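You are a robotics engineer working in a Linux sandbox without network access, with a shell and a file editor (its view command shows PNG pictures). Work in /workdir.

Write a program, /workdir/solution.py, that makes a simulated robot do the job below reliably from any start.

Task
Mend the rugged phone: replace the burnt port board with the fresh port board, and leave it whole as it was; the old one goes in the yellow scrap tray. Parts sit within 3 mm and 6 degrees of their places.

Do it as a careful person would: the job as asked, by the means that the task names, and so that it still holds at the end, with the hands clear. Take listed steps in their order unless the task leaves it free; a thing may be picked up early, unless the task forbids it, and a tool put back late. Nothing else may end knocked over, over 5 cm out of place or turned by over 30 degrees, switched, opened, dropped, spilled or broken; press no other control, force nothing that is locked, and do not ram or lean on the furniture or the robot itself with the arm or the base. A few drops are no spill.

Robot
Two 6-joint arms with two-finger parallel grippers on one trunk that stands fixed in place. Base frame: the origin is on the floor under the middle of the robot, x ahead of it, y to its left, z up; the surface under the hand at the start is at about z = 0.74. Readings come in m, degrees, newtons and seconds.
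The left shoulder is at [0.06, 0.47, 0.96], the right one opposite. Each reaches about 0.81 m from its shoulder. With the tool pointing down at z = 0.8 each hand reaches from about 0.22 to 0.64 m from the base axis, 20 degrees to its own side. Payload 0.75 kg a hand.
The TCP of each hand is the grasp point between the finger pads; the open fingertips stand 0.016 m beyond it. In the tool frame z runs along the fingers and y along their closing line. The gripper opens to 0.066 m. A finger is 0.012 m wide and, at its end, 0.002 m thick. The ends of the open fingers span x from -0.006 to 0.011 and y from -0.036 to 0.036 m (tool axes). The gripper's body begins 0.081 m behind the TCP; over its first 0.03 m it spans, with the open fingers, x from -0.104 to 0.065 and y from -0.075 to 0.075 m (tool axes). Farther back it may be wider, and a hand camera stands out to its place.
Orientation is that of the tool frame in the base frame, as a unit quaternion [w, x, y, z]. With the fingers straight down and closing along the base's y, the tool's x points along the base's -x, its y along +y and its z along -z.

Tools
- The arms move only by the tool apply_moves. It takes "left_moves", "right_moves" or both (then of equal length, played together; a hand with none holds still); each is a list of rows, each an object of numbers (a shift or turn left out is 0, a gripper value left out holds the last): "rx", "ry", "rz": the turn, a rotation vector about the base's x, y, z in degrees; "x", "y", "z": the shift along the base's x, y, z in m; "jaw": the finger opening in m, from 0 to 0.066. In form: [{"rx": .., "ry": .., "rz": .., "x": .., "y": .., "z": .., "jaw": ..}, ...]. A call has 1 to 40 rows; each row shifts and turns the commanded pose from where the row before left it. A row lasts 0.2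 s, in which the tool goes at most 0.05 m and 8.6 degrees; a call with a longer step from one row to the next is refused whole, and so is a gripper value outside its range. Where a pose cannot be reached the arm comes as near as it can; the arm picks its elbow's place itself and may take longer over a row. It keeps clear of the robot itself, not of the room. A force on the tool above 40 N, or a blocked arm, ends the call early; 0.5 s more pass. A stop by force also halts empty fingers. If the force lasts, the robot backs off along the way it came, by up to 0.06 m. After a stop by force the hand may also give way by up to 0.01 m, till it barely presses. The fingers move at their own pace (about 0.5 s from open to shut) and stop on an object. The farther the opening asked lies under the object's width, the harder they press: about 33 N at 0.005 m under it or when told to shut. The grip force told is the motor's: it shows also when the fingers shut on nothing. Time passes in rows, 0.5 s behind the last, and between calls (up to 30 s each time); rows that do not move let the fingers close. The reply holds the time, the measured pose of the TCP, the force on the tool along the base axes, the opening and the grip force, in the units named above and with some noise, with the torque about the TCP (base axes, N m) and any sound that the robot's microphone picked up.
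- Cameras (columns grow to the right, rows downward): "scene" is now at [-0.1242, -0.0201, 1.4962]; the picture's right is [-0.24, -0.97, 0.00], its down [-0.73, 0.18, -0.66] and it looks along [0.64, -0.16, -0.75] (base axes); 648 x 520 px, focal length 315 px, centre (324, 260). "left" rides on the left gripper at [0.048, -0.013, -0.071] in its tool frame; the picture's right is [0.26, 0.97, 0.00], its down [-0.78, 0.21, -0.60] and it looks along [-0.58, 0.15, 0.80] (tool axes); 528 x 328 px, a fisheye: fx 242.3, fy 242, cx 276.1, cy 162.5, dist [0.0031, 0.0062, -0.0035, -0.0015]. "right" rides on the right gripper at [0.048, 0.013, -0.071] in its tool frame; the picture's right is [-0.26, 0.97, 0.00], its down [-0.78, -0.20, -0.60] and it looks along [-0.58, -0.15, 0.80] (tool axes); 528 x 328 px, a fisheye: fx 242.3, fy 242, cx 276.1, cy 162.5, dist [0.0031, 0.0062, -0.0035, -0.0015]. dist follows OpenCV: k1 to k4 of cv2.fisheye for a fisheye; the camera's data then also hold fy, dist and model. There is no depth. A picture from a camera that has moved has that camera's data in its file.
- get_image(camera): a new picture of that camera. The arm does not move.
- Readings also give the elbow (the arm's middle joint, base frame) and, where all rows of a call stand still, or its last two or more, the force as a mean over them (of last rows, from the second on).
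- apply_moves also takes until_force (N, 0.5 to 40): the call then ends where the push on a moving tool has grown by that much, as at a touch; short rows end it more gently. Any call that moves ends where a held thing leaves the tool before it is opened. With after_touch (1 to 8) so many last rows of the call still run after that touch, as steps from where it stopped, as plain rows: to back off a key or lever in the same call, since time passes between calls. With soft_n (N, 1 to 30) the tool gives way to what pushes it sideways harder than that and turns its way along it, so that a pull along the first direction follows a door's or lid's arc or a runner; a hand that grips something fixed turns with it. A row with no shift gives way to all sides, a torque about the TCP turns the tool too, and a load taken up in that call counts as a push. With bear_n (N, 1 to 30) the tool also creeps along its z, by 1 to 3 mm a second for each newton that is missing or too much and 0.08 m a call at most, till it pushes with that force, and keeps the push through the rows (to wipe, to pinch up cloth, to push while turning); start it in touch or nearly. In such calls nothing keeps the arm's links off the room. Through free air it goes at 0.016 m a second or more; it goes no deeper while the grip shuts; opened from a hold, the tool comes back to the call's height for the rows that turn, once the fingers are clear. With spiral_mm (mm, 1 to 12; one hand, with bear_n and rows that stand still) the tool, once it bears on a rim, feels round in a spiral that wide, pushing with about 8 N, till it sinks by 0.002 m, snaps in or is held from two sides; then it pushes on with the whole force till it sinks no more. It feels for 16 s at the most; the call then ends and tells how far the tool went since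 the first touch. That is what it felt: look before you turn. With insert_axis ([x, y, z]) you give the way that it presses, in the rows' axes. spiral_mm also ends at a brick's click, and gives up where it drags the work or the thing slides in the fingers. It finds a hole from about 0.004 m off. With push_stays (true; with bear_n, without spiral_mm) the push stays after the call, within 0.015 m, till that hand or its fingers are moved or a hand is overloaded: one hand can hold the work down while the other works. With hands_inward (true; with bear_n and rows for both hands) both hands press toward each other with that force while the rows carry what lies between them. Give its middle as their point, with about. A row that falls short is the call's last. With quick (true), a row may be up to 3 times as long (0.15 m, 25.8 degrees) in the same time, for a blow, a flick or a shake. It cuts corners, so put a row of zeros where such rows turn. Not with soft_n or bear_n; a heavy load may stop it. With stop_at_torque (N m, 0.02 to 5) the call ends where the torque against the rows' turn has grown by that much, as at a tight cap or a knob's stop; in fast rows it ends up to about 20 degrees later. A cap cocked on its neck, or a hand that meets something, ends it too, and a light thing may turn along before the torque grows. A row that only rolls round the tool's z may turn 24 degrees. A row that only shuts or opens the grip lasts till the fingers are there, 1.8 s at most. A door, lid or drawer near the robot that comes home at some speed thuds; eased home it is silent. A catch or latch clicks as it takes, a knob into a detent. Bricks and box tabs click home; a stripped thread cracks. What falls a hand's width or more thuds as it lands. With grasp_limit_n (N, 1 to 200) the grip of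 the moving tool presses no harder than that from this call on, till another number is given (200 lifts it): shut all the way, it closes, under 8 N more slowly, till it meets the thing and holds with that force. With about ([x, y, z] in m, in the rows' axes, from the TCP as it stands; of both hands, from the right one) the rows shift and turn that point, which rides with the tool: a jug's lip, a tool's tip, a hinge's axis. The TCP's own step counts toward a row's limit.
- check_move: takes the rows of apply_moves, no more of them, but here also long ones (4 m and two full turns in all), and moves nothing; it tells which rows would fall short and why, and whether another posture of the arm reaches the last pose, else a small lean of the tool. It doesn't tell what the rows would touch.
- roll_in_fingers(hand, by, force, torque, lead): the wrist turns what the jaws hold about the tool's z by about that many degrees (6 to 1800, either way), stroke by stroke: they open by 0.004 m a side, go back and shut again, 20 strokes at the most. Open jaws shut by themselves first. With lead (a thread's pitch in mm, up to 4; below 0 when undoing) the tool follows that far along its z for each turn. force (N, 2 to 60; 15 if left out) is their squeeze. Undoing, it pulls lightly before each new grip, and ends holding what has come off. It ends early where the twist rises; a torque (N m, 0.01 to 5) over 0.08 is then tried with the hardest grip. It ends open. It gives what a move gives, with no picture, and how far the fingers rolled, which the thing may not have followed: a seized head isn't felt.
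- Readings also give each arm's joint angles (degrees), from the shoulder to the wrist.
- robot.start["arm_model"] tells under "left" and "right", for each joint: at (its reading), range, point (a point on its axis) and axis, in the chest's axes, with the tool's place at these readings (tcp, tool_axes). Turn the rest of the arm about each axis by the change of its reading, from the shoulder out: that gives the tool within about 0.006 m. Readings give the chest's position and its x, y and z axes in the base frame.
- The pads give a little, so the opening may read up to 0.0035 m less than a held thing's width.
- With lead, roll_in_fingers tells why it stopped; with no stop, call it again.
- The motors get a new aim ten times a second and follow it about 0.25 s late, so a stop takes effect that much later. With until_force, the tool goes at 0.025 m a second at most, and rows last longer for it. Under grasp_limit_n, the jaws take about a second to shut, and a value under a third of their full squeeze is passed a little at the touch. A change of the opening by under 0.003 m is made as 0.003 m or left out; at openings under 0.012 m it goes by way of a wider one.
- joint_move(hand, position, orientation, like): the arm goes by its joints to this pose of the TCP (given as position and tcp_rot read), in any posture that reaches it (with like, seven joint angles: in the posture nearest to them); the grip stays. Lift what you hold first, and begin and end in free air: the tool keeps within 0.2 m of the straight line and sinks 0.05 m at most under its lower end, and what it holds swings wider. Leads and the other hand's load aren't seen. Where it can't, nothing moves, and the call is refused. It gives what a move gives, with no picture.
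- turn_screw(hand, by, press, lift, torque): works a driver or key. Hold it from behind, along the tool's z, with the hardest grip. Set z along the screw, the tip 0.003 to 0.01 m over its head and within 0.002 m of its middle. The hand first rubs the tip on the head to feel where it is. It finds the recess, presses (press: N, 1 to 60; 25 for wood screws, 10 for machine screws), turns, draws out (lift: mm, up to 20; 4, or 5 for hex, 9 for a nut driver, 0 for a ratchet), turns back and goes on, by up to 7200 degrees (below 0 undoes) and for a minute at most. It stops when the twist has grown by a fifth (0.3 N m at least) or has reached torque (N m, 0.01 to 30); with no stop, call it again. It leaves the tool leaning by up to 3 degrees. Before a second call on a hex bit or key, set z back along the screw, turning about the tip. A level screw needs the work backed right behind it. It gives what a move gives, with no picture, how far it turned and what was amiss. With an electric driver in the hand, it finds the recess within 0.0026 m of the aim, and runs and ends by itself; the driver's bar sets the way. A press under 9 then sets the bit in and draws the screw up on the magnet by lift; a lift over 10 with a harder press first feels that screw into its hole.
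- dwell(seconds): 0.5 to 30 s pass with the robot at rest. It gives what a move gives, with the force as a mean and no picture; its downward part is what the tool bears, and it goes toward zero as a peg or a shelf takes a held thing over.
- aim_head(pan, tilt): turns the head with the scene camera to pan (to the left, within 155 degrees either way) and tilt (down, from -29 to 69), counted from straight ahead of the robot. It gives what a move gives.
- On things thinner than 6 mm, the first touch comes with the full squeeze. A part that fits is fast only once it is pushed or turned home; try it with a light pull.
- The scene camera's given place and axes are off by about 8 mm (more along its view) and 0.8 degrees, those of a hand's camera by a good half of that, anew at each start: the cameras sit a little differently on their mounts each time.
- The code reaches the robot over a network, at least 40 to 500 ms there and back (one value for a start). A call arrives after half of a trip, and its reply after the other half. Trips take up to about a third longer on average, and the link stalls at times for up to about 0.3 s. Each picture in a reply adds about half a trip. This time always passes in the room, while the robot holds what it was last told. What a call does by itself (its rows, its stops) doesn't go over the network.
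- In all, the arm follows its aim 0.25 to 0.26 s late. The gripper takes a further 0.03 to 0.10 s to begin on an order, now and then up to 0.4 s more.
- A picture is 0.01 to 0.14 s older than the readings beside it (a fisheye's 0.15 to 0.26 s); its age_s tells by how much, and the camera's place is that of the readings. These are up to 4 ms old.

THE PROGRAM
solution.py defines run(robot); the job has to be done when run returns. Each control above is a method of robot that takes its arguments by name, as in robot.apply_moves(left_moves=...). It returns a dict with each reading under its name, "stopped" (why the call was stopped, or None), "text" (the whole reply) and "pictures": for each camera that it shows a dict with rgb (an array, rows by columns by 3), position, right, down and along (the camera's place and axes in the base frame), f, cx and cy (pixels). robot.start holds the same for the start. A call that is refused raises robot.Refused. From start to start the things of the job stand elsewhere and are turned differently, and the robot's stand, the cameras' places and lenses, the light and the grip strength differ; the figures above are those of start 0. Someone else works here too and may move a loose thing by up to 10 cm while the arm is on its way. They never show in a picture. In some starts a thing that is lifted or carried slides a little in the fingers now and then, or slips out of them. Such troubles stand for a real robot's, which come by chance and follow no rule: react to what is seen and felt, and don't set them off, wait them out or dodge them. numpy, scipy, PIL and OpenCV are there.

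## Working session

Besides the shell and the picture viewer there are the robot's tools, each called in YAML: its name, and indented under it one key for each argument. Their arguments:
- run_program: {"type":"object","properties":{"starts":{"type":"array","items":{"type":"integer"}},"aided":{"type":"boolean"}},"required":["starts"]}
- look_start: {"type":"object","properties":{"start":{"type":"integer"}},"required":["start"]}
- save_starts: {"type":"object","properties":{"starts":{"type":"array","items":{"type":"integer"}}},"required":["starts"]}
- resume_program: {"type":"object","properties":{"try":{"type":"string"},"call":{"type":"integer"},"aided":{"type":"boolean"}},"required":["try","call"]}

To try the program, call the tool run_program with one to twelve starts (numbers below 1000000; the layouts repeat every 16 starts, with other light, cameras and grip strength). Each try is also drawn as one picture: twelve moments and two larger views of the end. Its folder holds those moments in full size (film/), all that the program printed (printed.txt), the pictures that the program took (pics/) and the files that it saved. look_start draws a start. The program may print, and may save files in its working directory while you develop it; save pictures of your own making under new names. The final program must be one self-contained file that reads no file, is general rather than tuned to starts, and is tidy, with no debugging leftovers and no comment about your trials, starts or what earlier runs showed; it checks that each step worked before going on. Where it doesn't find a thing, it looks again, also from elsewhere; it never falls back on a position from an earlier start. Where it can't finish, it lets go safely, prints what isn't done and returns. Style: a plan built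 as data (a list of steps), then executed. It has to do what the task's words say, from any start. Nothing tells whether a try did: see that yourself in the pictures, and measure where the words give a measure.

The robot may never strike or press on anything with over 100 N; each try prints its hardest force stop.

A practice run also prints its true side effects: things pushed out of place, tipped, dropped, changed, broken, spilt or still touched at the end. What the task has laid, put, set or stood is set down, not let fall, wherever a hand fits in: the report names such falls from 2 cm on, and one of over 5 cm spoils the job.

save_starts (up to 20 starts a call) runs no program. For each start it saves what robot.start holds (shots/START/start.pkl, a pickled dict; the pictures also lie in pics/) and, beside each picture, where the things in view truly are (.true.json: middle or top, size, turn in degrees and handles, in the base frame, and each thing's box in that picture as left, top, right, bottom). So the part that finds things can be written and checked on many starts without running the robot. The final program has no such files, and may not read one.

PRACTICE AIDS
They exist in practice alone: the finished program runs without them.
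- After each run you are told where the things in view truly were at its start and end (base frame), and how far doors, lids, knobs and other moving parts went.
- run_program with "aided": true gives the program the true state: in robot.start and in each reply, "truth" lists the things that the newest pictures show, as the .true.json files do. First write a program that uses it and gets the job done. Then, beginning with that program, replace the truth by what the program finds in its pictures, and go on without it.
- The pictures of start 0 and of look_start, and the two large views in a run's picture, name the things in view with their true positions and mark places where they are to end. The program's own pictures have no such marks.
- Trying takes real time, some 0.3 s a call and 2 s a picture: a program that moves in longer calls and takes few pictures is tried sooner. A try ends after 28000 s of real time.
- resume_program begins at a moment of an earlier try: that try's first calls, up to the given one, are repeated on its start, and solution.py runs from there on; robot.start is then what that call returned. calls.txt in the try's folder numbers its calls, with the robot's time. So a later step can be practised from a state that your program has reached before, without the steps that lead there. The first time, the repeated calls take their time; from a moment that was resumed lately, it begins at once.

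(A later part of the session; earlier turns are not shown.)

```bash
cd /workdir && cat src/c_vision.py
```

```text
# ---------------------------------------------------------------- pictures

DARK_LEVEL = 15.0
LENS_CIRCLE = 262


class View:
    """One picture with its lens and the camera's pose."""

    def __init__(self, picture):
        self.rgb = np.ascontiguousarray(picture["rgb"])
        self.focal = np.array([picture["f"], picture.get("fy", picture["f"])])
        self.centre = np.array([picture["cx"], picture["cy"]])
        self.dist = picture.get("dist") if picture.get("model") == "fisheye" else None
        axes = np.array([picture["right"], picture["down"], picture["along"]]).T
        self.pose = pose(picture["position"], Rotation.from_matrix(axes).as_matrix())
        self.colour = self.rgb.astype(np.float32) + DARK_LEVEL
        self.clear = np.ones(self.rgb.shape[:2], np.uint8)
        if self.dist is not None:
            v, u = np.indices(self.clear.shape)
            self.clear[np.hypot(u - self.centre[0], v - self.centre[1]) > LENS_CIRCLE] = 0

    def _bend(self, angle):
        k, a2 = self.dist, angle * angle
        return 1 + a2 * (k[0] + a2 * (k[1] + a2 * (k[2] + a2 * k[3])))

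    def pixels(self, points):
        """Pixels of points given in the camera's frame."""
        xy, z = points[..., :2], points[..., 2:]
        if self.dist is None:
            return self.centre + self.focal * xy / np.maximum(z, 1e-6)
        radius = np.linalg.norm(xy, axis=-1, keepdims=True) + 1e-12
        angle = np.arctan2(radius, z)
        return self.centre + self.focal * xy / radius * angle * self._bend(angle)

    def project(self, points):
        return self.pixels(apply(inverse(self.pose), points))

    def rays(self, pixels):
        """Unit directions of pixels, in the camera's frame."""
        xy = (np.asarray(pixels, float) - self.centre) / self.focal
        radius = np.linalg.norm(xy, axis=-1, keepdims=True) + 1e-12
        angle = np.arctan(radius) if self.dist is None else radius
        for _ in range(0 if self.dist is None else 4):
            angle = radius / self._bend(angle)
        return np.concatenate([np.sin(angle) * xy / radius, np.cos(angle)], -1)

    def hide(self, solids):
        """Blank out what some convex solids cover, each given by its corners."""
        covered = np.zeros_like(self.clear)
        for corners in solids:
            cv2.fillConvexPoly(covered, cv2.convexHull(self.project(corners).round().astype(np.int32)), 1)
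        self.clear = self.clear * (1 - cv2.dilate(covered, np.ones((3, 3), np.uint8)))

    def sees(self, pixels):
        return sample(self.clear, pixels, cv2.INTER_NEAREST) > 0


def sample(image, pixels, mode=cv2.INTER_LINEAR):
    """The image's values at an array of pixel places; zero outside of it."""
    flat = np.asarray(pixels, np.float32).reshape(-1, 2)
    padded = np.zeros(((len(flat) // 1024 + 1) * 1024, 2), np.float32)
    padded[:len(flat)] = flat
    values = cv2.remap(image, padded.reshape(-1, 1024, 2), None, mode)
    values = values.reshape(len(padded), *image.shape[2:])[:len(flat)]
    return values.reshape(*np.shape(pixels)[:-1], *image.shape[2:])


# ---------------------------------------------------------------- shapes and their edges

SIDE_SHADE = 0.5
FAINT_STEP = 0.16
COLOUR_WEIGHT = np.eye(3) - 0.5 / 3
FIXED = spread(0, 0)
FLAT = spread((1, 1, 0), (0, 0, 1))
ASKEW = spread(1.5, 2.5)

Match = namedtuple("Match", "share count")


def outline(width, length, radius):
    """Points 2 mm apart round a rectangle with rounded corners, and the tangents there."""
    def middles(run):
        count = max(round(run / (2 * MM)), 0)
        return (np.arange(count) + 0.5) / max(count, 1)

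    points, tangents, half = [], [], np.array([width, length]) / 2
    for out in np.array([[1, 0], [0, 1], [-1, 0], [0, -1]]):
        along = np.array([-out[1], out[0]])
        run = 2 * (abs(along) @ half - radius)
        for share in middles(run):
            points.append(out * half + along * run * (share - 0.5))
            tangents.append(along)
        for a in middles(radius * np.pi / 2) * np.pi / 2:
            points.append((out + along) * (half - radius) + radius * (out * np.cos(a) + along * np.sin(a)))
            tangents.append(along * np.cos(a) - out * np.sin(a))
    return np.array(points), np.array(tangents)


class Shape:
    """A solid built of upright blocks, with points along its edges."""

    def __init__(self, blocks):
        solid = [block for block in blocks if "hollow" not in block]
        self.blocks = np.array([block[:7] for block in solid], float) * MM
        self.colours = np.array([COLOURS[block[7]] for block in solid], float)
        points, tangents, self.solids = [], [], []
        for block in blocks:
            x, y, width, length, radius, bottom, top = np.array(block[:7]) * MM
            ring, along = outline(width, length, radius)
            rings = [np.c_[ring + (x, y), np.full(len(ring), z)] for z in (top, bottom)]
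            self.solids.append(np.vstack(rings))
            for edge in rings[:0 if "plain" in block else 2 if "foot" in block else 1]:
                points.append(edge)
                tangents.append(np.c_[along, np.zeros(len(ring))])
        self.points, self.tangents = np.vstack(points), np.vstack(tangents)
        self.size = abs(np.vstack(self.solids)).max(0)
        self.blur = 2 if any("soft" in block for block in blocks) else 1

    def cast(self, origin, rays):
        """Distance and colour of what each ray meets first."""
        x, y, width, length, radius, bottom, top = self.blocks.T
        half = np.c_[width, length, top - bottom] / 2
        start = origin - np.c_[x, y, (top + bottom) / 2]
        rays = np.where(abs(rays) < 1e-9, 1e-9, rays)
        middle, reach = -start / rays[:, None], half / abs(rays)[:, None]
        enter, leave = middle - reach, (middle + reach).min(-1)
        depth, level = enter.max(-1), enter.argmax(-1) == 2
        depth[(depth > leave) | (leave < 0)] = np.inf
        i, j = np.nonzero(np.isfinite(depth))
        hit = start[j, :2] + rays[i, :2] * depth[i, j, None]
        inner = half[j, :2] - radius[j, None]
        corner = (abs(hit) > inner).all(1) & (np.linalg.norm(abs(hit) - inner, axis=1) > radius[j])
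        i, j, off = i[corner], j[corner], (hit - np.sign(hit) * inner)[corner]
        a, b = (rays[i, :2] ** 2).sum(1), (off * rays[i, :2]).sum(1)
        root = b * b - a * ((off ** 2).sum(1) - radius[j] ** 2)
        farther = depth[i, j] - (b + np.sqrt(np.maximum(root, 0))) / a
        depth[i, j] = np.where((root > 0) & (b < 0) & (farther < leave[i, j]), farther, np.inf)
        level[i, j] = False
        rows, first = np.arange(len(rays)), depth.argmin(1)
        return depth[rows, first], self.colours[first] * np.where(level[rows, first], 1, SIDE_SHADE)[:, None]


class Fingers:
    """The fingers at some opening, in the hand's frame, whose origin lies between their tips."""

    blur = 1

    def __init__(self, width):
        sides, half = [np.array([1, side, 1]) * MM for side in (-1, 1)], np.array([0, width / 2 / MM, 0])
        points, tangents = [], []
        for side in sides:
            for start, end, count in FINGER_EDGES:
                points.append((np.linspace(start, end, count) + half) * side)
                tangents.append(np.tile(np.subtract(start, end) * side * side[1], (count, 1)))
        self.points, tangents = np.vstack(points), np.vstack(tangents)
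        self.tangents = tangents / np.linalg.norm(tangents, axis=1, keepdims=True)
        cuts = np.array(FINGER_CUTS, float)
        cuts = np.vstack([np.linspace(cuts[0], cuts[1], 6)[:-1], cuts[1:]])
        rings = np.stack([cuts[:, [x, y, 0]] for x in (1, 2) for y in (3, 4)], 1) + half
        self.solids = [pair * side for side in sides for pair in np.concatenate([rings[1:], rings[:-1]], 1)]


class Body:
    """A shape at a pose in the work frame, which may be off by its doubt."""

    def __init__(self, shape, at, doubt=FLAT, name=None):
        self.shape, self.pose, self.doubt, self.name = shape, at, doubt, name

    def solids(self):
        return [apply(self.pose, corners) for corners in self.shape.solids]


def cast(bodies, origin, rays):
    """Distance and colour that the bodies, or the bench behind them, show along some rays."""
    depth, colour = np.full(len(rays), np.inf), np.tile(np.array(COLOURS["bench"], float), (len(rays), 1))
    for body in bodies:
        d, c = body.shape.cast(apply(inverse(body.pose), origin), rays @ body.pose[:3, :3])
        colour[d < depth] = c[d < depth]
        depth = np.minimum(depth, d)
    return depth, colour


def from_above(bodies, places):
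    """Height and colour of the bodies, or of the bench, at some places."""
    origin = places.mean(0) + (0, 0, 50)
    rays = (places - origin) / np.linalg.norm(places - origin, axis=1, keepdims=True)
    depth, colour = cast(bodies, origin, rays)
    return np.maximum(origin[2] + depth * rays[:, 2], BENCH_Z), colour


class Edges:
    """The edge points of a body that a view should show, with the step in colour across each."""

    def __init__(self, view, body, bodies):
        local = inverse(view.pose) @ body.pose
        points = apply(local, body.shape.points)
        pixels = view.pixels(points)
        index = np.nonzero(view.sees(pixels))[0]
        points, pixels = points[index], pixels[index]
        along = view.pixels(points + body.shape.tangents[index] @ local[:3, :3].T * 0.1 * MM) - pixels
        normals = along[:, ::-1] * (1, -1) / (np.linalg.norm(along, axis=1, keepdims=True) + 1e-12)
        rays = view.rays(np.vstack([pixels, pixels + normals, pixels - normals]))
        depth, colour = cast(bodies, view.pose[:3, 3], rays @ view.pose[:3, :3].T)
        if isinstance(body.shape, Fingers):
            colour[2 * len(index):] = COLOURS["black"]
        tones = np.log(colour + DARK_LEVEL).reshape(3, -1, 3)
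        steps = (tones[1] - tones[2]) @ COLOUR_WEIGHT
        size = np.linalg.norm(steps, axis=1)
        keep = (depth[:len(index)] > np.linalg.norm(points, axis=1) - 0.3 * MM) & (size > FAINT_STEP)
        self.index, self.pixels, self.normals = index[keep], pixels[keep], normals[keep]
        self.points = body.shape.points[self.index]
        self.sizes = size[keep]
        self.filters = (steps[keep] / size[keep, None]) @ COLOUR_WEIGHT

    def find(self, view, reach):
        """Seek each edge along its normal; notes its place and how strong it is there."""
        offsets = np.arange(-2 * reach - 4, 2 * reach + 5) / 2
        across = self.pixels[:, None] + offsets[:, None] * self.normals[:, None]
        along = self.normals[:, None, ::-1] * (1, -1)
        colours = sum(sample(view.colour, across + s * along) for s in (-1, 0, 1)) / 3 + 1e-3
        steps = (colours[:, 4:] + colours[:, 3:-1] - colours[:, 1:-3] - colours[:, :-4]) * 0.75
        clear, offsets, colours = view.sees(across), offsets[2:-2], colours[:, 2:-2]
        steps[~(clear[:, 4:] & clear[:, :-4])] = 0
        rise = np.einsum("nkc,nc->nk", steps / np.maximum(colours, DARK_LEVEL), self.filters)
        peak = (rise[:, 1:-1] >= rise[:, 2:]) & (rise[:, 1:-1] > rise[:, :-2])
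        merit = np.minimum(rise[:, 1:-1] / self.sizes[:, None], 0.8) * (1 - 0.4 * abs(offsets[1:-1]) / reach)
        rows, best = np.arange(len(rise)), np.where(peak, merit, -1).argmax(1) + 1
        strength = rise[rows, best] * peak[rows, best - 1]
        self.weights = (strength > np.maximum(0.2 * self.sizes, FAINT_STEP / 2)) * np.clip(strength / 0.5, 0, 1)
        plain = np.einsum("nkc,nc->nk", steps, self.filters / np.maximum(colours[rows, best], DARK_LEVEL))
        near = abs(np.arange(len(offsets)) - best[:, None]) <= 2
        best = np.where(near, plain, -np.inf)[:, 1:-1].argmax(1) + 1
        low, top, high = plain[rows, best - 1], plain[rows, best], plain[rows, best + 1]
        fine = np.clip((high - low) / np.maximum(2 * (2 * top - low - high), 1e-6), -1, 1) / 2
        self.targets = self.pixels + (offsets[best] + fine)[:, None] * self.normals

    def errors(self, view, body):
        return ((view.project(apply(body.pose, self.points)) - self.targets) * self.normals).sum(1)


def slopes(view, local, points, normals):
    """How far points move along their normals in the picture as their frame is nudged."""
    seen = apply(local, points)
    pixels = view.pixels(seen)
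    rates = np.stack([((view.pixels(seen + axis * 1e-6) - pixels) * normals).sum(1) / 1e-6
                      for axis in local[:3, :3].T], 1)
    return np.c_[rates, np.cross(points, rates)]


def fit(view, bodies, loose, reaches=(6, 4, 2, 2), priors=None):
    """Move the camera and the bodies in loose, each within its doubt, till their edges meet the picture's.

    Returns, for each of these bodies, the share of its edge points that agree and the number in sight.
    """
    things = list(loose)
    priors = [(priors or {}).get(thing, thing.pose) for thing in things]
    sigma = np.concatenate([np.maximum(loose[thing], 1e-7) for thing in things])
    for reach in reaches:
        edges = {body: Edges(view, body, bodies) for body in things if body is not view}
        for body, e in edges.items():
            e.find(view, max(reach, 2 * body.shape.blur))
        for width in (reach, reach / 2, max(reach / 3, 0.8), max(reach / 4, 0.6)):
            matrix = np.diag(sigma ** -2)
            vector = np.concatenate([as_step(inverse(p) @ t.pose) for p, t in zip(priors, things)]) / sigma ** 2
            for body, e in edges.items():
                errors = e.errors(view, body)
                rows = np.zeros((len(errors), len(sigma)))
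                local = inverse(view.pose) @ body.pose
                for k, thing in enumerate(things):
                    if thing is body:
                        rows[:, 6 * k:6 * k + 6] = slopes(view, local, e.points, e.normals)
                    elif thing is view:
                        rows[:, 6 * k:6 * k + 6] = -slopes(view, np.eye(4), apply(local, e.points), e.normals)
                weights = e.weights / (body.shape.blur ** 2 + (errors / width) ** 2) ** 2
                matrix += rows.T @ (rows * weights[:, None])
                vector += rows.T @ (errors * weights)
            for thing, step in zip(things, -np.linalg.solve(matrix, vector).reshape(-1, 6)):
                thing.pose = thing.pose @ nudge(step)
    agree = {body: (abs(e.errors(view, body)) < 1.2 * body.shape.blur) & (e.weights > 0) for body, e in edges.items()}
    return {body: Match(a.sum() / max(len(a), 1), len(a)) for body, a in agree.items()}


def edge_scores(view, edges, points, blur):
    """How well the picture shows these edges at each of several sets of points in the camera's frame."""
    tone = np.log(cv2.GaussianBlur(view.colour, (0, 0), blur))
    pixels, step = view.pixels(points), edges.normals * blur * 1.3
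    rise = np.einsum("knc,nc->kn", sample(tone, pixels + step) - sample(tone, pixels - step), edges.filters)
    clear = view.sees(pixels + 1.5 * step) & view.sees(pixels - 1.5 * step)
    return (np.clip(rise / edges.sizes, -0.3, 0.6) * clear).sum(1)


def best_step(steps, scores):
    """The step with the highest score; of steps that are nearly as good, the shortest."""
    lengths = ((steps / np.maximum(abs(steps).max(0), 1e-9)) ** 2).sum(1)
    return nudge(steps[(scores - 0.02 * lengths * (abs(scores).max() + 1)).argmax()])


def snap(view, bodies, marks, steps):
    """Turn the camera by that of some steps after which the edges of the bodies in marks show best."""
    turns, scores = Rotation.from_rotvec(steps[:, 3:]).as_matrix(), np.zeros(len(steps))
    for body in marks:
        edges = Edges(view, body, bodies)
        points = apply(inverse(view.pose) @ body.pose, edges.points)
        for k in range(0, len(steps), 1000):
            scores[k:k + 1000] += edge_scores(view, edges, points @ turns[k:k + 1000], 2.0)
    view.pose = view.pose @ best_step(steps, scores)


def scan(view, bodies, body, steps):
    """Move a body by that of some steps, in its own frame, after which its edges show best."""
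    edges, local, scores = Edges(view, body, bodies), inverse(view.pose) @ body.pose, []
    for chunk in np.array_split(steps, len(steps) // 1000 + 1):
        points = edges.points @ Rotation.from_rotvec(-chunk[:, 3:]).as_matrix() + chunk[:, None, :3]
        scores.append(edge_scores(view, edges, apply(local, points), 1.5))
    body.pose = body.pose @ best_step(steps, np.concatenate(scores))


def hue_and_light(colours):
    """The logarithms of colours, split into their mean and what is left."""
    tones = np.log(colours + 1e-3)
    return tones - tones.mean(-1, keepdims=True), tones.mean(-1)


def resemblance(colours, colour):
    """How much colours look like a given one, from 0 to 1, allowing for shade and for sheen."""
    (hues, lights), (hue, light) = hue_and_light(colours), hue_and_light(np.add(colour, DARK_LEVEL))
    strength = np.linalg.norm(hue)
    nearest = np.clip(hues @ hue / strength ** 2, 0.5, 1.4)[..., None] * hue
    misfit = ((hues - nearest) ** 2).sum(-1) / (0.07 + 0.16 * strength) ** 2 + ((lights - light) / 0.55) ** 2
    return np.exp(-misfit / 2).astype(np.float32)


def likeness(view, bodies, middle, reach, cell):
    """Poses on the bench, best first and with their scores, at which the picture's colours suit a group of bodies."""
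    frame, area = bodies[0].pose, grid(reach, reach, cell)
    places = grid(*bodies[0].shape.size[:2] + 4 * cell, cell)
    heights, colours = from_above(bodies, apply(frame, places.reshape(-1, 3)))
    inside = heights > BENCH_Z
    pixels = view.project(area + (*middle, BENCH_Z + heights[inside].mean() - frame[2, 3]))
    plan, seen = sample(view.colour, pixels), view.sees(pixels)
    for _ in range(2):
        bare = seen & (resemblance(plan, COLOURS["bench"]) > 0.3)
        if not bare.any():
            return []
        plan = plan * np.add(COLOURS["bench"], DARK_LEVEL) / np.median(plan[bare], axis=0)
    kinds, counts = np.unique(colours[inside], axis=0, return_counts=True)
    maps, pattern, main = [], [], np.argsort(-counts)[:3]
    for colour, weight in zip(kinds[main], counts[main] ** 0.5 / (counts[main] ** 0.5).sum()):
        own = (colours == colour).all(1).reshape(places.shape[:2])
        maps.append(resemblance(plan, colour) * seen)
        pattern.append(weight * np.where(own, 1 / own.sum(), -1 / (~own).sum()))
    maps, pattern, found = np.dstack(maps), np.dstack(pattern).astype(np.float32), []
    for yaw in range(-180, 180, 6):
        turned = cv2.warpAffine(maps, cv2.getRotationMatrix2D((len(maps) // 2,) * 2, yaw, 1), maps.shape[:2])
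        scores = cv2.matchTemplate(turned, pattern, cv2.TM_CCORR)
        for _ in range(3):
            _, score, _, (column, row) = cv2.minMaxLoc(scores)
            cv2.circle(scores, (column, row), min(pattern.shape[:2]) // 2, 0, -1)
            place = area[row + pattern.shape[0] // 2, column + pattern.shape[1] // 2]
            found.append((score, flat_pose(*middle, BENCH_Z, yaw) @ pose(place)))
    best = []
    for score, at in sorted(found, key=lambda entry: -entry[0]):
        steps = [gap(at, other) for _, other in best]
        if len(best) < 6 and all(np.linalg.norm(step[:2]) > 15 * MM or abs(step[5]) > 45 * DEG for step in steps):
            best.append((score, at))
    return best
```

```bash
cd /workdir && cat src/d_arm.py src/e_bench.py
```

```text
# ---------------------------------------------------------------- the arm

JOINTS = [0, 1, 3, 4, 5, 6]
PLAY = np.array([0.3, 0.8, 0.3, 0.18, 0.1, 0.25]) * DEG
SAG = np.array([0.0, 2.3, 1.3, 0.0, 0.0, 0.0]) * DEG
SHOULDER_MOST = 66.0 * DEG
ELBOW_LEAST = 28.0 * DEG
STILL = {"x": 0.0}
ROW_KEYS = ("x", "y", "z", "rx", "ry", "rz")
CREEP_TIME = np.array([15.0, 40.0, 12.0, 30.0, 30.0, 40.0])
SMALL_TURN = np.array([0.1, 0.08, 0.15, 0.1, 0.05, 0.15]) * DEG


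class Chain:
    """The arm's kinematics."""

    def __init__(self, start):
        model, chest = start["arm_model"]["right"], np.array(start["chest position"])
        self.zero = np.radians(model["at"])[JOINTS]
        self.range = np.radians(model["range"])[JOINTS]
        self.range[1, 1], self.range[2, 0] = SHOULDER_MOST, ELBOW_LEAST
        self.points = np.array(model["point"])[JOINTS] + chest
        axes = np.array(model["axis"])[JOINTS]
        self.axes = axes / np.linalg.norm(axes, axis=1, keepdims=True)
        self.tool = pose(model["tcp"] + chest, Rotation.from_matrix(np.transpose(model["tool_axes"])).as_matrix())

    def forward(self, joints):
        """The tool's pose and its Jacobian."""
        turns = Rotation.from_rotvec(self.axes * (joints - self.zero)[:, None]).as_matrix()
        link, axes, points = np.eye(4), [], []
        for axis, point, rotation in zip(self.axes, self.points, turns):
            axes.append(link[:3, :3] @ axis)
            points.append(apply(link, point))
            link = link @ pose(point - rotation @ point, rotation)
        tool = link @ self.tool
        return tool, np.vstack([np.cross(axes, tool[:3, 3] - np.array(points)).T, np.transpose(axes)])

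    def solve(self, target, joints):
        """The joint angles next to the given ones that put the tool at the target; None if there are none."""
        for _ in range(40):
            tool, jacobian = self.forward(joints)
            step = np.linalg.solve(jacobian.T @ jacobian + 1e-7 * np.eye(6), jacobian.T @ gap(target, tool))
            joints = joints + step * min(1, 0.3 / (abs(step).max() + 1e-12))
            if abs(step).max() < 1e-6:
                return joints
        return None

    def allows(self, joints, margin=0):
        return joints is not None and ((joints > self.range[:, 0] + margin) & (joints < self.range[:, 1] - margin)).all()

    def posture(self, target):
        """The joint angles, with the elbow up, that put the tool at the target; None if there are none."""
        away = target[:3, 3] - self.points[0]
        bearing = np.degrees(np.arctan2(away[1], away[0]))
        return self.solve(target, np.radians([bearing, 40, 65, 0, 75, wrap(bearing - yaw_of(target) + 180)]))


class Arm:
    """The right arm. A joint follows only once its aim leads it by its play, and it sags under gravity."""

    def __init__(self, robot):
        self.robot, self.chain, self.heard = robot, Chain(robot.start), []
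        self.play, self.lead, self.offset = PLAY * 0.9, np.zeros(6), np.zeros(6)
        self.time = robot.start["time"]
        self.note(robot.start)
        self.aim = self.joints.copy()

    def note(self, reply):
        w, *xyz = reply["right_tcp_rot"]
        read = pose(reply["right_position"], Rotation.from_quat([*xyz, w]).as_matrix())
        joints = np.radians(reply["right_joint angles"])[JOINTS]
        tool, jacobian = self.chain.forward(joints)
        weights = 1 / spread(0.1, 0.045)
        matrix = np.vstack([jacobian * weights[:, None], np.eye(6) / (0.03 * DEG)])
        self.joints = joints + np.linalg.lstsq(matrix, np.r_[gap(read, tool) * weights, np.zeros(6)], rcond=None)[0]
        self.read, self.jacobian = self.chain.forward(self.joints)
        self.width, self.twist = reply["right_grip_width"], reply["right_ft_torque"][2]
        for line in reply["text"].splitlines():
            self.heard += line.replace(",", " ").split()[1:] if line.startswith("heard:") else []
        self.lead *= np.exp((self.time - reply["time"]) / CREEP_TIME)
        self.time = reply["time"]

    def aim_for(self, joints, lead=0):
        """The aim that leads these joint angles by so much, with the sag made up for."""
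        return joints - SAG * abs(self.chain.forward(joints)[1][2]) + self.offset + lead

    def anchor(self):
        """Set the aim outright, since rows only ever add to it."""
        self.aim, self.lead = self.aim_for(self.joints), np.zeros(6)
        target = self.chain.forward(self.aim)[0]
        orientation = np.roll(Rotation.from_matrix(target[:3, :3]).as_quat(), 1)
        like = np.insert(np.degrees(self.aim), 2, 0.0)
        self.note(self.robot.joint_move(hand="right", position=target[:3, 3].tolist(),
                                        orientation=orientation.tolist(), like=like.tolist()))

    def send(self, aims, free=True):
        """Lead the aim through some joint angles. In free air, learn how far off they end."""
        rows, lead, last = [], self.lead, self.chain.forward(self.aim)[0]
        for aim in aims:
            target = self.chain.forward(aim)[0]
            step = gap(target, last)
            count = int(max(np.linalg.norm(step[:3]) / 0.049, np.linalg.norm(step[3:]) / (8.5 * DEG))) + 1
            rows += [dict(zip(ROW_KEYS, (step / count / spread(1 / MM, 1)).tolist()))] * count
            lead, last, self.aim = np.clip(lead + aim - self.aim, -self.play, self.play), target, aim
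        for first in range(0, len(rows), 39):
            self.play_rows(rows[first:first + 39] + [STILL])
        self.lead = lead
        if free:
            self.offset += 0.3 * (self.aim - self.aim_for(self.joints, self.lead))

    def play_rows(self, rows, **options):
        reply = self.robot.apply_moves(right_moves=rows, **options)
        self.note(reply)
        if reply["stopped"]:
            raise Trouble(f"the arm was {reply['stopped']}")

    def path(self, start, targets, stride):
        """Joint angles along straight lines through some poses."""
        path = [self.joints]
        for target in targets:
            step = gap(target, start)
            count = int(max(np.linalg.norm(step[:3]) / stride, np.linalg.norm(step[3:]) / (7.5 * DEG))) + 1
            for k in range(1, count + 1):
                path.append(self.chain.solve(shifted(start, step * k / count), path[-1]))
                if path[-1] is None:
                    break
            if not self.chain.allows(path[-1]):
                raise Trouble("a pose is out of reach")
            start = target

    def glide(self, *targets, stride=0.04, free=True):
        """Go straight through some poses, to within a few millimetres."""
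        path = self.path(self.read, targets, stride)
        leads = np.clip(np.diff(path, axis=0) * 6, -self.play, self.play)
        aims = [self.aim_for(joints, lead) for joints, lead in zip(path[1:], leads)]
        self.send([self.aim_for(path[0], 0.7 * leads[0])] + aims + [aims[-1], self.aim_for(path[-1])], free)

    def push(self, step, rows=1):
        """Shift the aim, and with six numbers turn it, without regard to the play."""
        start, aims = self.chain.forward(self.aim)[0], [self.aim]
        for k in range(1, rows + 1):
            aims.append(self.chain.solve(shifted(start, np.asarray(step) * k / rows), aims[-1]))
            if aims[-1] is None:
                raise Trouble("a pose is out of reach")
        self.send(aims[1:], free=False)

    def hop(self, target):
        """A short move in which only the joints that must turn are led past their play."""
        step = np.linalg.solve(self.jacobian, gap(target, self.read))
        goal, sides = self.joints + step, np.clip(step / SMALL_TURN, -1, 1)
        self.send([self.aim_for(goal, sides * self.play)] * 2 + [self.aim_for(goal)])
        self.play = np.clip(self.play + 0.2 * sides * (goal - self.joints), 0.6 * PLAY, 1.4 * PLAY)

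    def trim(self, error, point, urge):
        """Work off a small level error of a point by shifting the aim only, since every turn of the aim jolts the tool.

        Sideways the base joint creeps. Outward the wrist follows, as the shoulder's aim moves within its play.
        """
        rates = self.jacobian[:3] + np.cross(self.jacobian[3:].T, point - self.read[:3, 3]).T
        sideways, outward = np.linalg.solve(rates[:2, [0, 4]], error[:2])
        slack = abs(np.sign(outward) * self.play[4] - self.lead[4])
        step = np.zeros(6)
        step[0] = (self.aim_for(self.joints) - self.aim)[0] + urge * np.clip(6 * sideways, -self.play[0], self.play[0])
        step[4] = 0.7 * outward + 0.5 * np.clip(outward / (0.1 * DEG), -1, 1) * slack
        step[1] = -step[4]
        self.push(self.jacobian[:3] @ step)

    def settle(self, target, frame, within, tries):
        """Bring a frame that rides on the tool to where it is with the tool at the target, within six bounds."""
        trims = 0
        for _ in range(tries):
            error = gap(target @ frame, self.read @ frame)
            off = abs(error) > within
            if not off.any():
                return
            if off[2:].any() or np.linalg.norm(error[:2]) > 1.8 * MM or trims == 7:
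                self.hop(target)
                trims = 0
            else:
                self.trim(error, (self.read @ frame)[:3, 3], 0.9 + 0.08 * trims)
                trims += 1

    def jaws(self, width):
        self.play_rows([{"jaw": float(width)}, STILL])

    def press(self, force):
        """Push along the fingers with some force, and draw back."""
        self.play_rows([STILL] * 12, bear_n=force)
        self.play_rows([{"z": 0.008}] * 4 + [STILL])
        self.anchor()


# ---------------------------------------------------------------- the bench

MAP_CELL = 2 * MM
MAP_REACH = 0.36


def agrees(match, share=0.5):
    return match.count >= 12 and match.share >= share


class Bench:
    """The things whose places are known, and a map of the distance to everything else."""

    def __init__(self):
        self.shapes = {name: Shape(blocks) for name, blocks in SHAPES.items()}
        self.things, self.last_seen, self.middle, self.clearance = {}, {}, None, None

    def bodies(self, but=None):
        return [body for body in self.things.values() if body is not but]

    def put(self, name, at, doubt=FLAT):
        self.things[name] = Body(self.shapes[name], at, doubt, name)
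        return self.things[name]

    def lose(self, name):
        self.last_seen[name] = self.things.pop(name).pose[:2, 3]

    def seat(self, name):
        return self.things["phone"].pose @ PARTS[name].seat

    def put_phone(self, at):
        """Take the holder to stand at some pose, with the whole phone in it. Returns what shows of them."""
        self.middle = at[:2, 3]
        self.put("holder", at, FIXED)
        self.put("phone", raised(at, 10 * MM))
        for name in ("cover", "battery", "speaker", "burnt board"):
            self.put(name, self.seat(name))
        return [self.things[name] for name in ("holder", "phone", "cover")]

    def match_phone(self, view, middle, reach, cell):
        """The pose at which a picture shows the closed phone in its holder, or None."""
        group = self.put_phone(flat_pose(*middle, BENCH_Z))
        for score, at in likeness(view, group, middle, reach, cell)[:1]:
            group, told = self.put_phone(at), view.pose
            matches = fit(view, group, {view: spread(10, 1.5), **dict.fromkeys(group, FIXED)}, (4, 3, 2))
            at, view.pose = told @ inverse(view.pose) @ at, told
            if score > 0.4 and agrees(matches[group[0]]) and agrees(matches[group[2]]):
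                return at
        return None

    def level_under(self, body):
        """The height at which a body would lie level where it is."""
        x, y, width, length = body.shape.blocks[0, :4]
        places = apply(body.pose, grid(width / 2, length / 2, 4 * MM).reshape(-1, 3) + (x, y, 0))
        below = [other for other in self.bodies(body) if body.name in PARTS and other.name != "cover"]
        return np.percentile(from_above(below, places)[0], 85)

    def refit(self, view, body):
        """Fit a body that may have shifted, lying level or else askew. Returns the match."""
        bodies = self.bodies(body) + [body]
        start = body.pose = flat_pose(*body.pose[:2, 3], self.level_under(body), yaw_of(body.pose))
        scan(view, bodies, body, lattice(x=(8, 1), y=(8, 1), rz=(8, 2)))
        level = fit(view, bodies, {body: 3 * FLAT})[body]
        flat, body.doubt = body.pose, FLAT
        if body.name not in PARTS or agrees(level, 0.85):
            return level
        best = level, flat
        for body.pose in (flat, start):
            scan(view, bodies, body, lattice((4, 1), (4, 1), (6, 2), (16, 8), (16, 8)))
            askew = fit(view, bodies, {body: 3 * ASKEW})[body]
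            if agrees(askew, max(level.share + 0.12, best[0].share)):
                best, body.doubt = (askew, body.pose), ASKEW
        match, body.pose = best
        return match

    def locate(self, view, name):
        """Seek a thing all over a picture. Returns whether it was found."""
        body, eye, found = Body(self.shapes[name], flat_pose(0, 0, BENCH_Z), name=name), view.pose[:3, 3], []
        cell = np.clip(body.shape.size[:2].min() / 10, 1.2 * MM, 3 * MM)
        for score, at in likeness(view, [body], eye[:2] + view.pose[:2, 2] * (eye[2] - BENCH_Z) / 2, 0.27, cell):
            if score > 0.3 and (self.clearance is None or self.room(self.clearance, at[:3, 3]) > 0):
                body.pose = at
                body.pose = shifted(at, (eye - at[:3, 3]) * (self.level_under(body) - BENCH_Z) / (eye[2] - BENCH_Z))
                match = self.refit(view, body)
                if agrees(match, 0.6):
                    found.append((score * match.share, body.pose, body.doubt))
        if found:
            self.put(name, *max(found, key=lambda entry: entry[0])[1:])
        return bool(found)

    def map_clutter(self, view):
        """Note, for each place, the distance to the next that shows neither the bench top nor a known thing."""
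        places = grid(MAP_REACH, MAP_REACH, MAP_CELL) + (*self.middle, BENCH_Z)
        pixels = view.project(places)
        seen = view.sees(pixels)
        view.hide([corners for body in self.bodies() for corners in body.solids()])
        known = cv2.dilate((seen & ~view.sees(pixels)).astype(np.uint8), np.ones((7, 7), np.uint8)) > 0
        tones = np.log(cv2.GaussianBlur(sample(view.colour, pixels), (0, 0), 1.2) + 1e-3)
        hues = tones - tones.mean(-1, keepdims=True)
        near = seen & ~known & (np.linalg.norm(places[..., :2] - self.middle, axis=-1) < 0.15)
        bare = seen & (np.linalg.norm(hues - np.median(hues[near], axis=0), axis=-1) < 0.09)
        clutter = cv2.morphologyEx((~bare & ~known).astype(np.uint8), cv2.MORPH_OPEN, np.ones((3, 3), np.uint8))
        self.clearance = cv2.distanceTransform(1 - clutter, cv2.DIST_L2, 5) * MAP_CELL

    def cells(self, points):
        return (points[..., :2] - self.middle + MAP_REACH) / MAP_CELL

    def room(self, distances, points):
        return sample(distances, self.cells(points), cv2.INTER_NEAREST)

    def free_spots(self, name):
        """Poses, best first, at which a part can lie on the bench with room for the hand."""
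        taken = np.zeros(self.clearance.shape, np.uint8)
        for corners in (c for body in self.bodies(self.things[name]) for c in body.solids()):
            cv2.fillConvexPoly(taken, cv2.convexHull(self.cells(corners).round().astype(np.int32)), 1)
        nearest = np.minimum(cv2.distanceTransform(1 - taken, cv2.DIST_L2, 5) * MAP_CELL, self.clearance)
        grasp, half = PARTS[name].grasp, self.shapes[name].size
        fingers = apply(grasp, grid(6 * MM, PARTS[name].opening / 2 + 6 * MM, 3 * MM).reshape(-1, 3))
        footprint = np.vstack([grid(1, 1, 1 / 6).reshape(-1, 3) * half, fingers])
        places, spots = grid(0.27, 0.27, 5 * MM).reshape(-1, 1, 3) + (*self.middle, BENCH_Z), []
        for yaw in range(-120, 61, 15):
            rotation = turn("z", yaw).T
            room = self.room(nearest, places + footprint @ rotation).min(1)
            overhead = self.room(self.clearance, places + grasp[:3, 3] @ rotation)[:, 0]
            way = np.linalg.norm(places[:, 0] - self.seat(name)[:3, 3], axis=1)
            merit = 8 * np.minimum(room, 14 * MM) + 3 * np.minimum(overhead, 65 * MM) - way - 0.1 * MM * abs(yaw)
            spots += [(merit[k], (*places[k, 0], yaw)) for k in np.nonzero((room > 5 * MM) & (overhead > 40 * MM))[0]]
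        return (flat_pose(*spot) for _, spot in sorted(spots, reverse=True))
```

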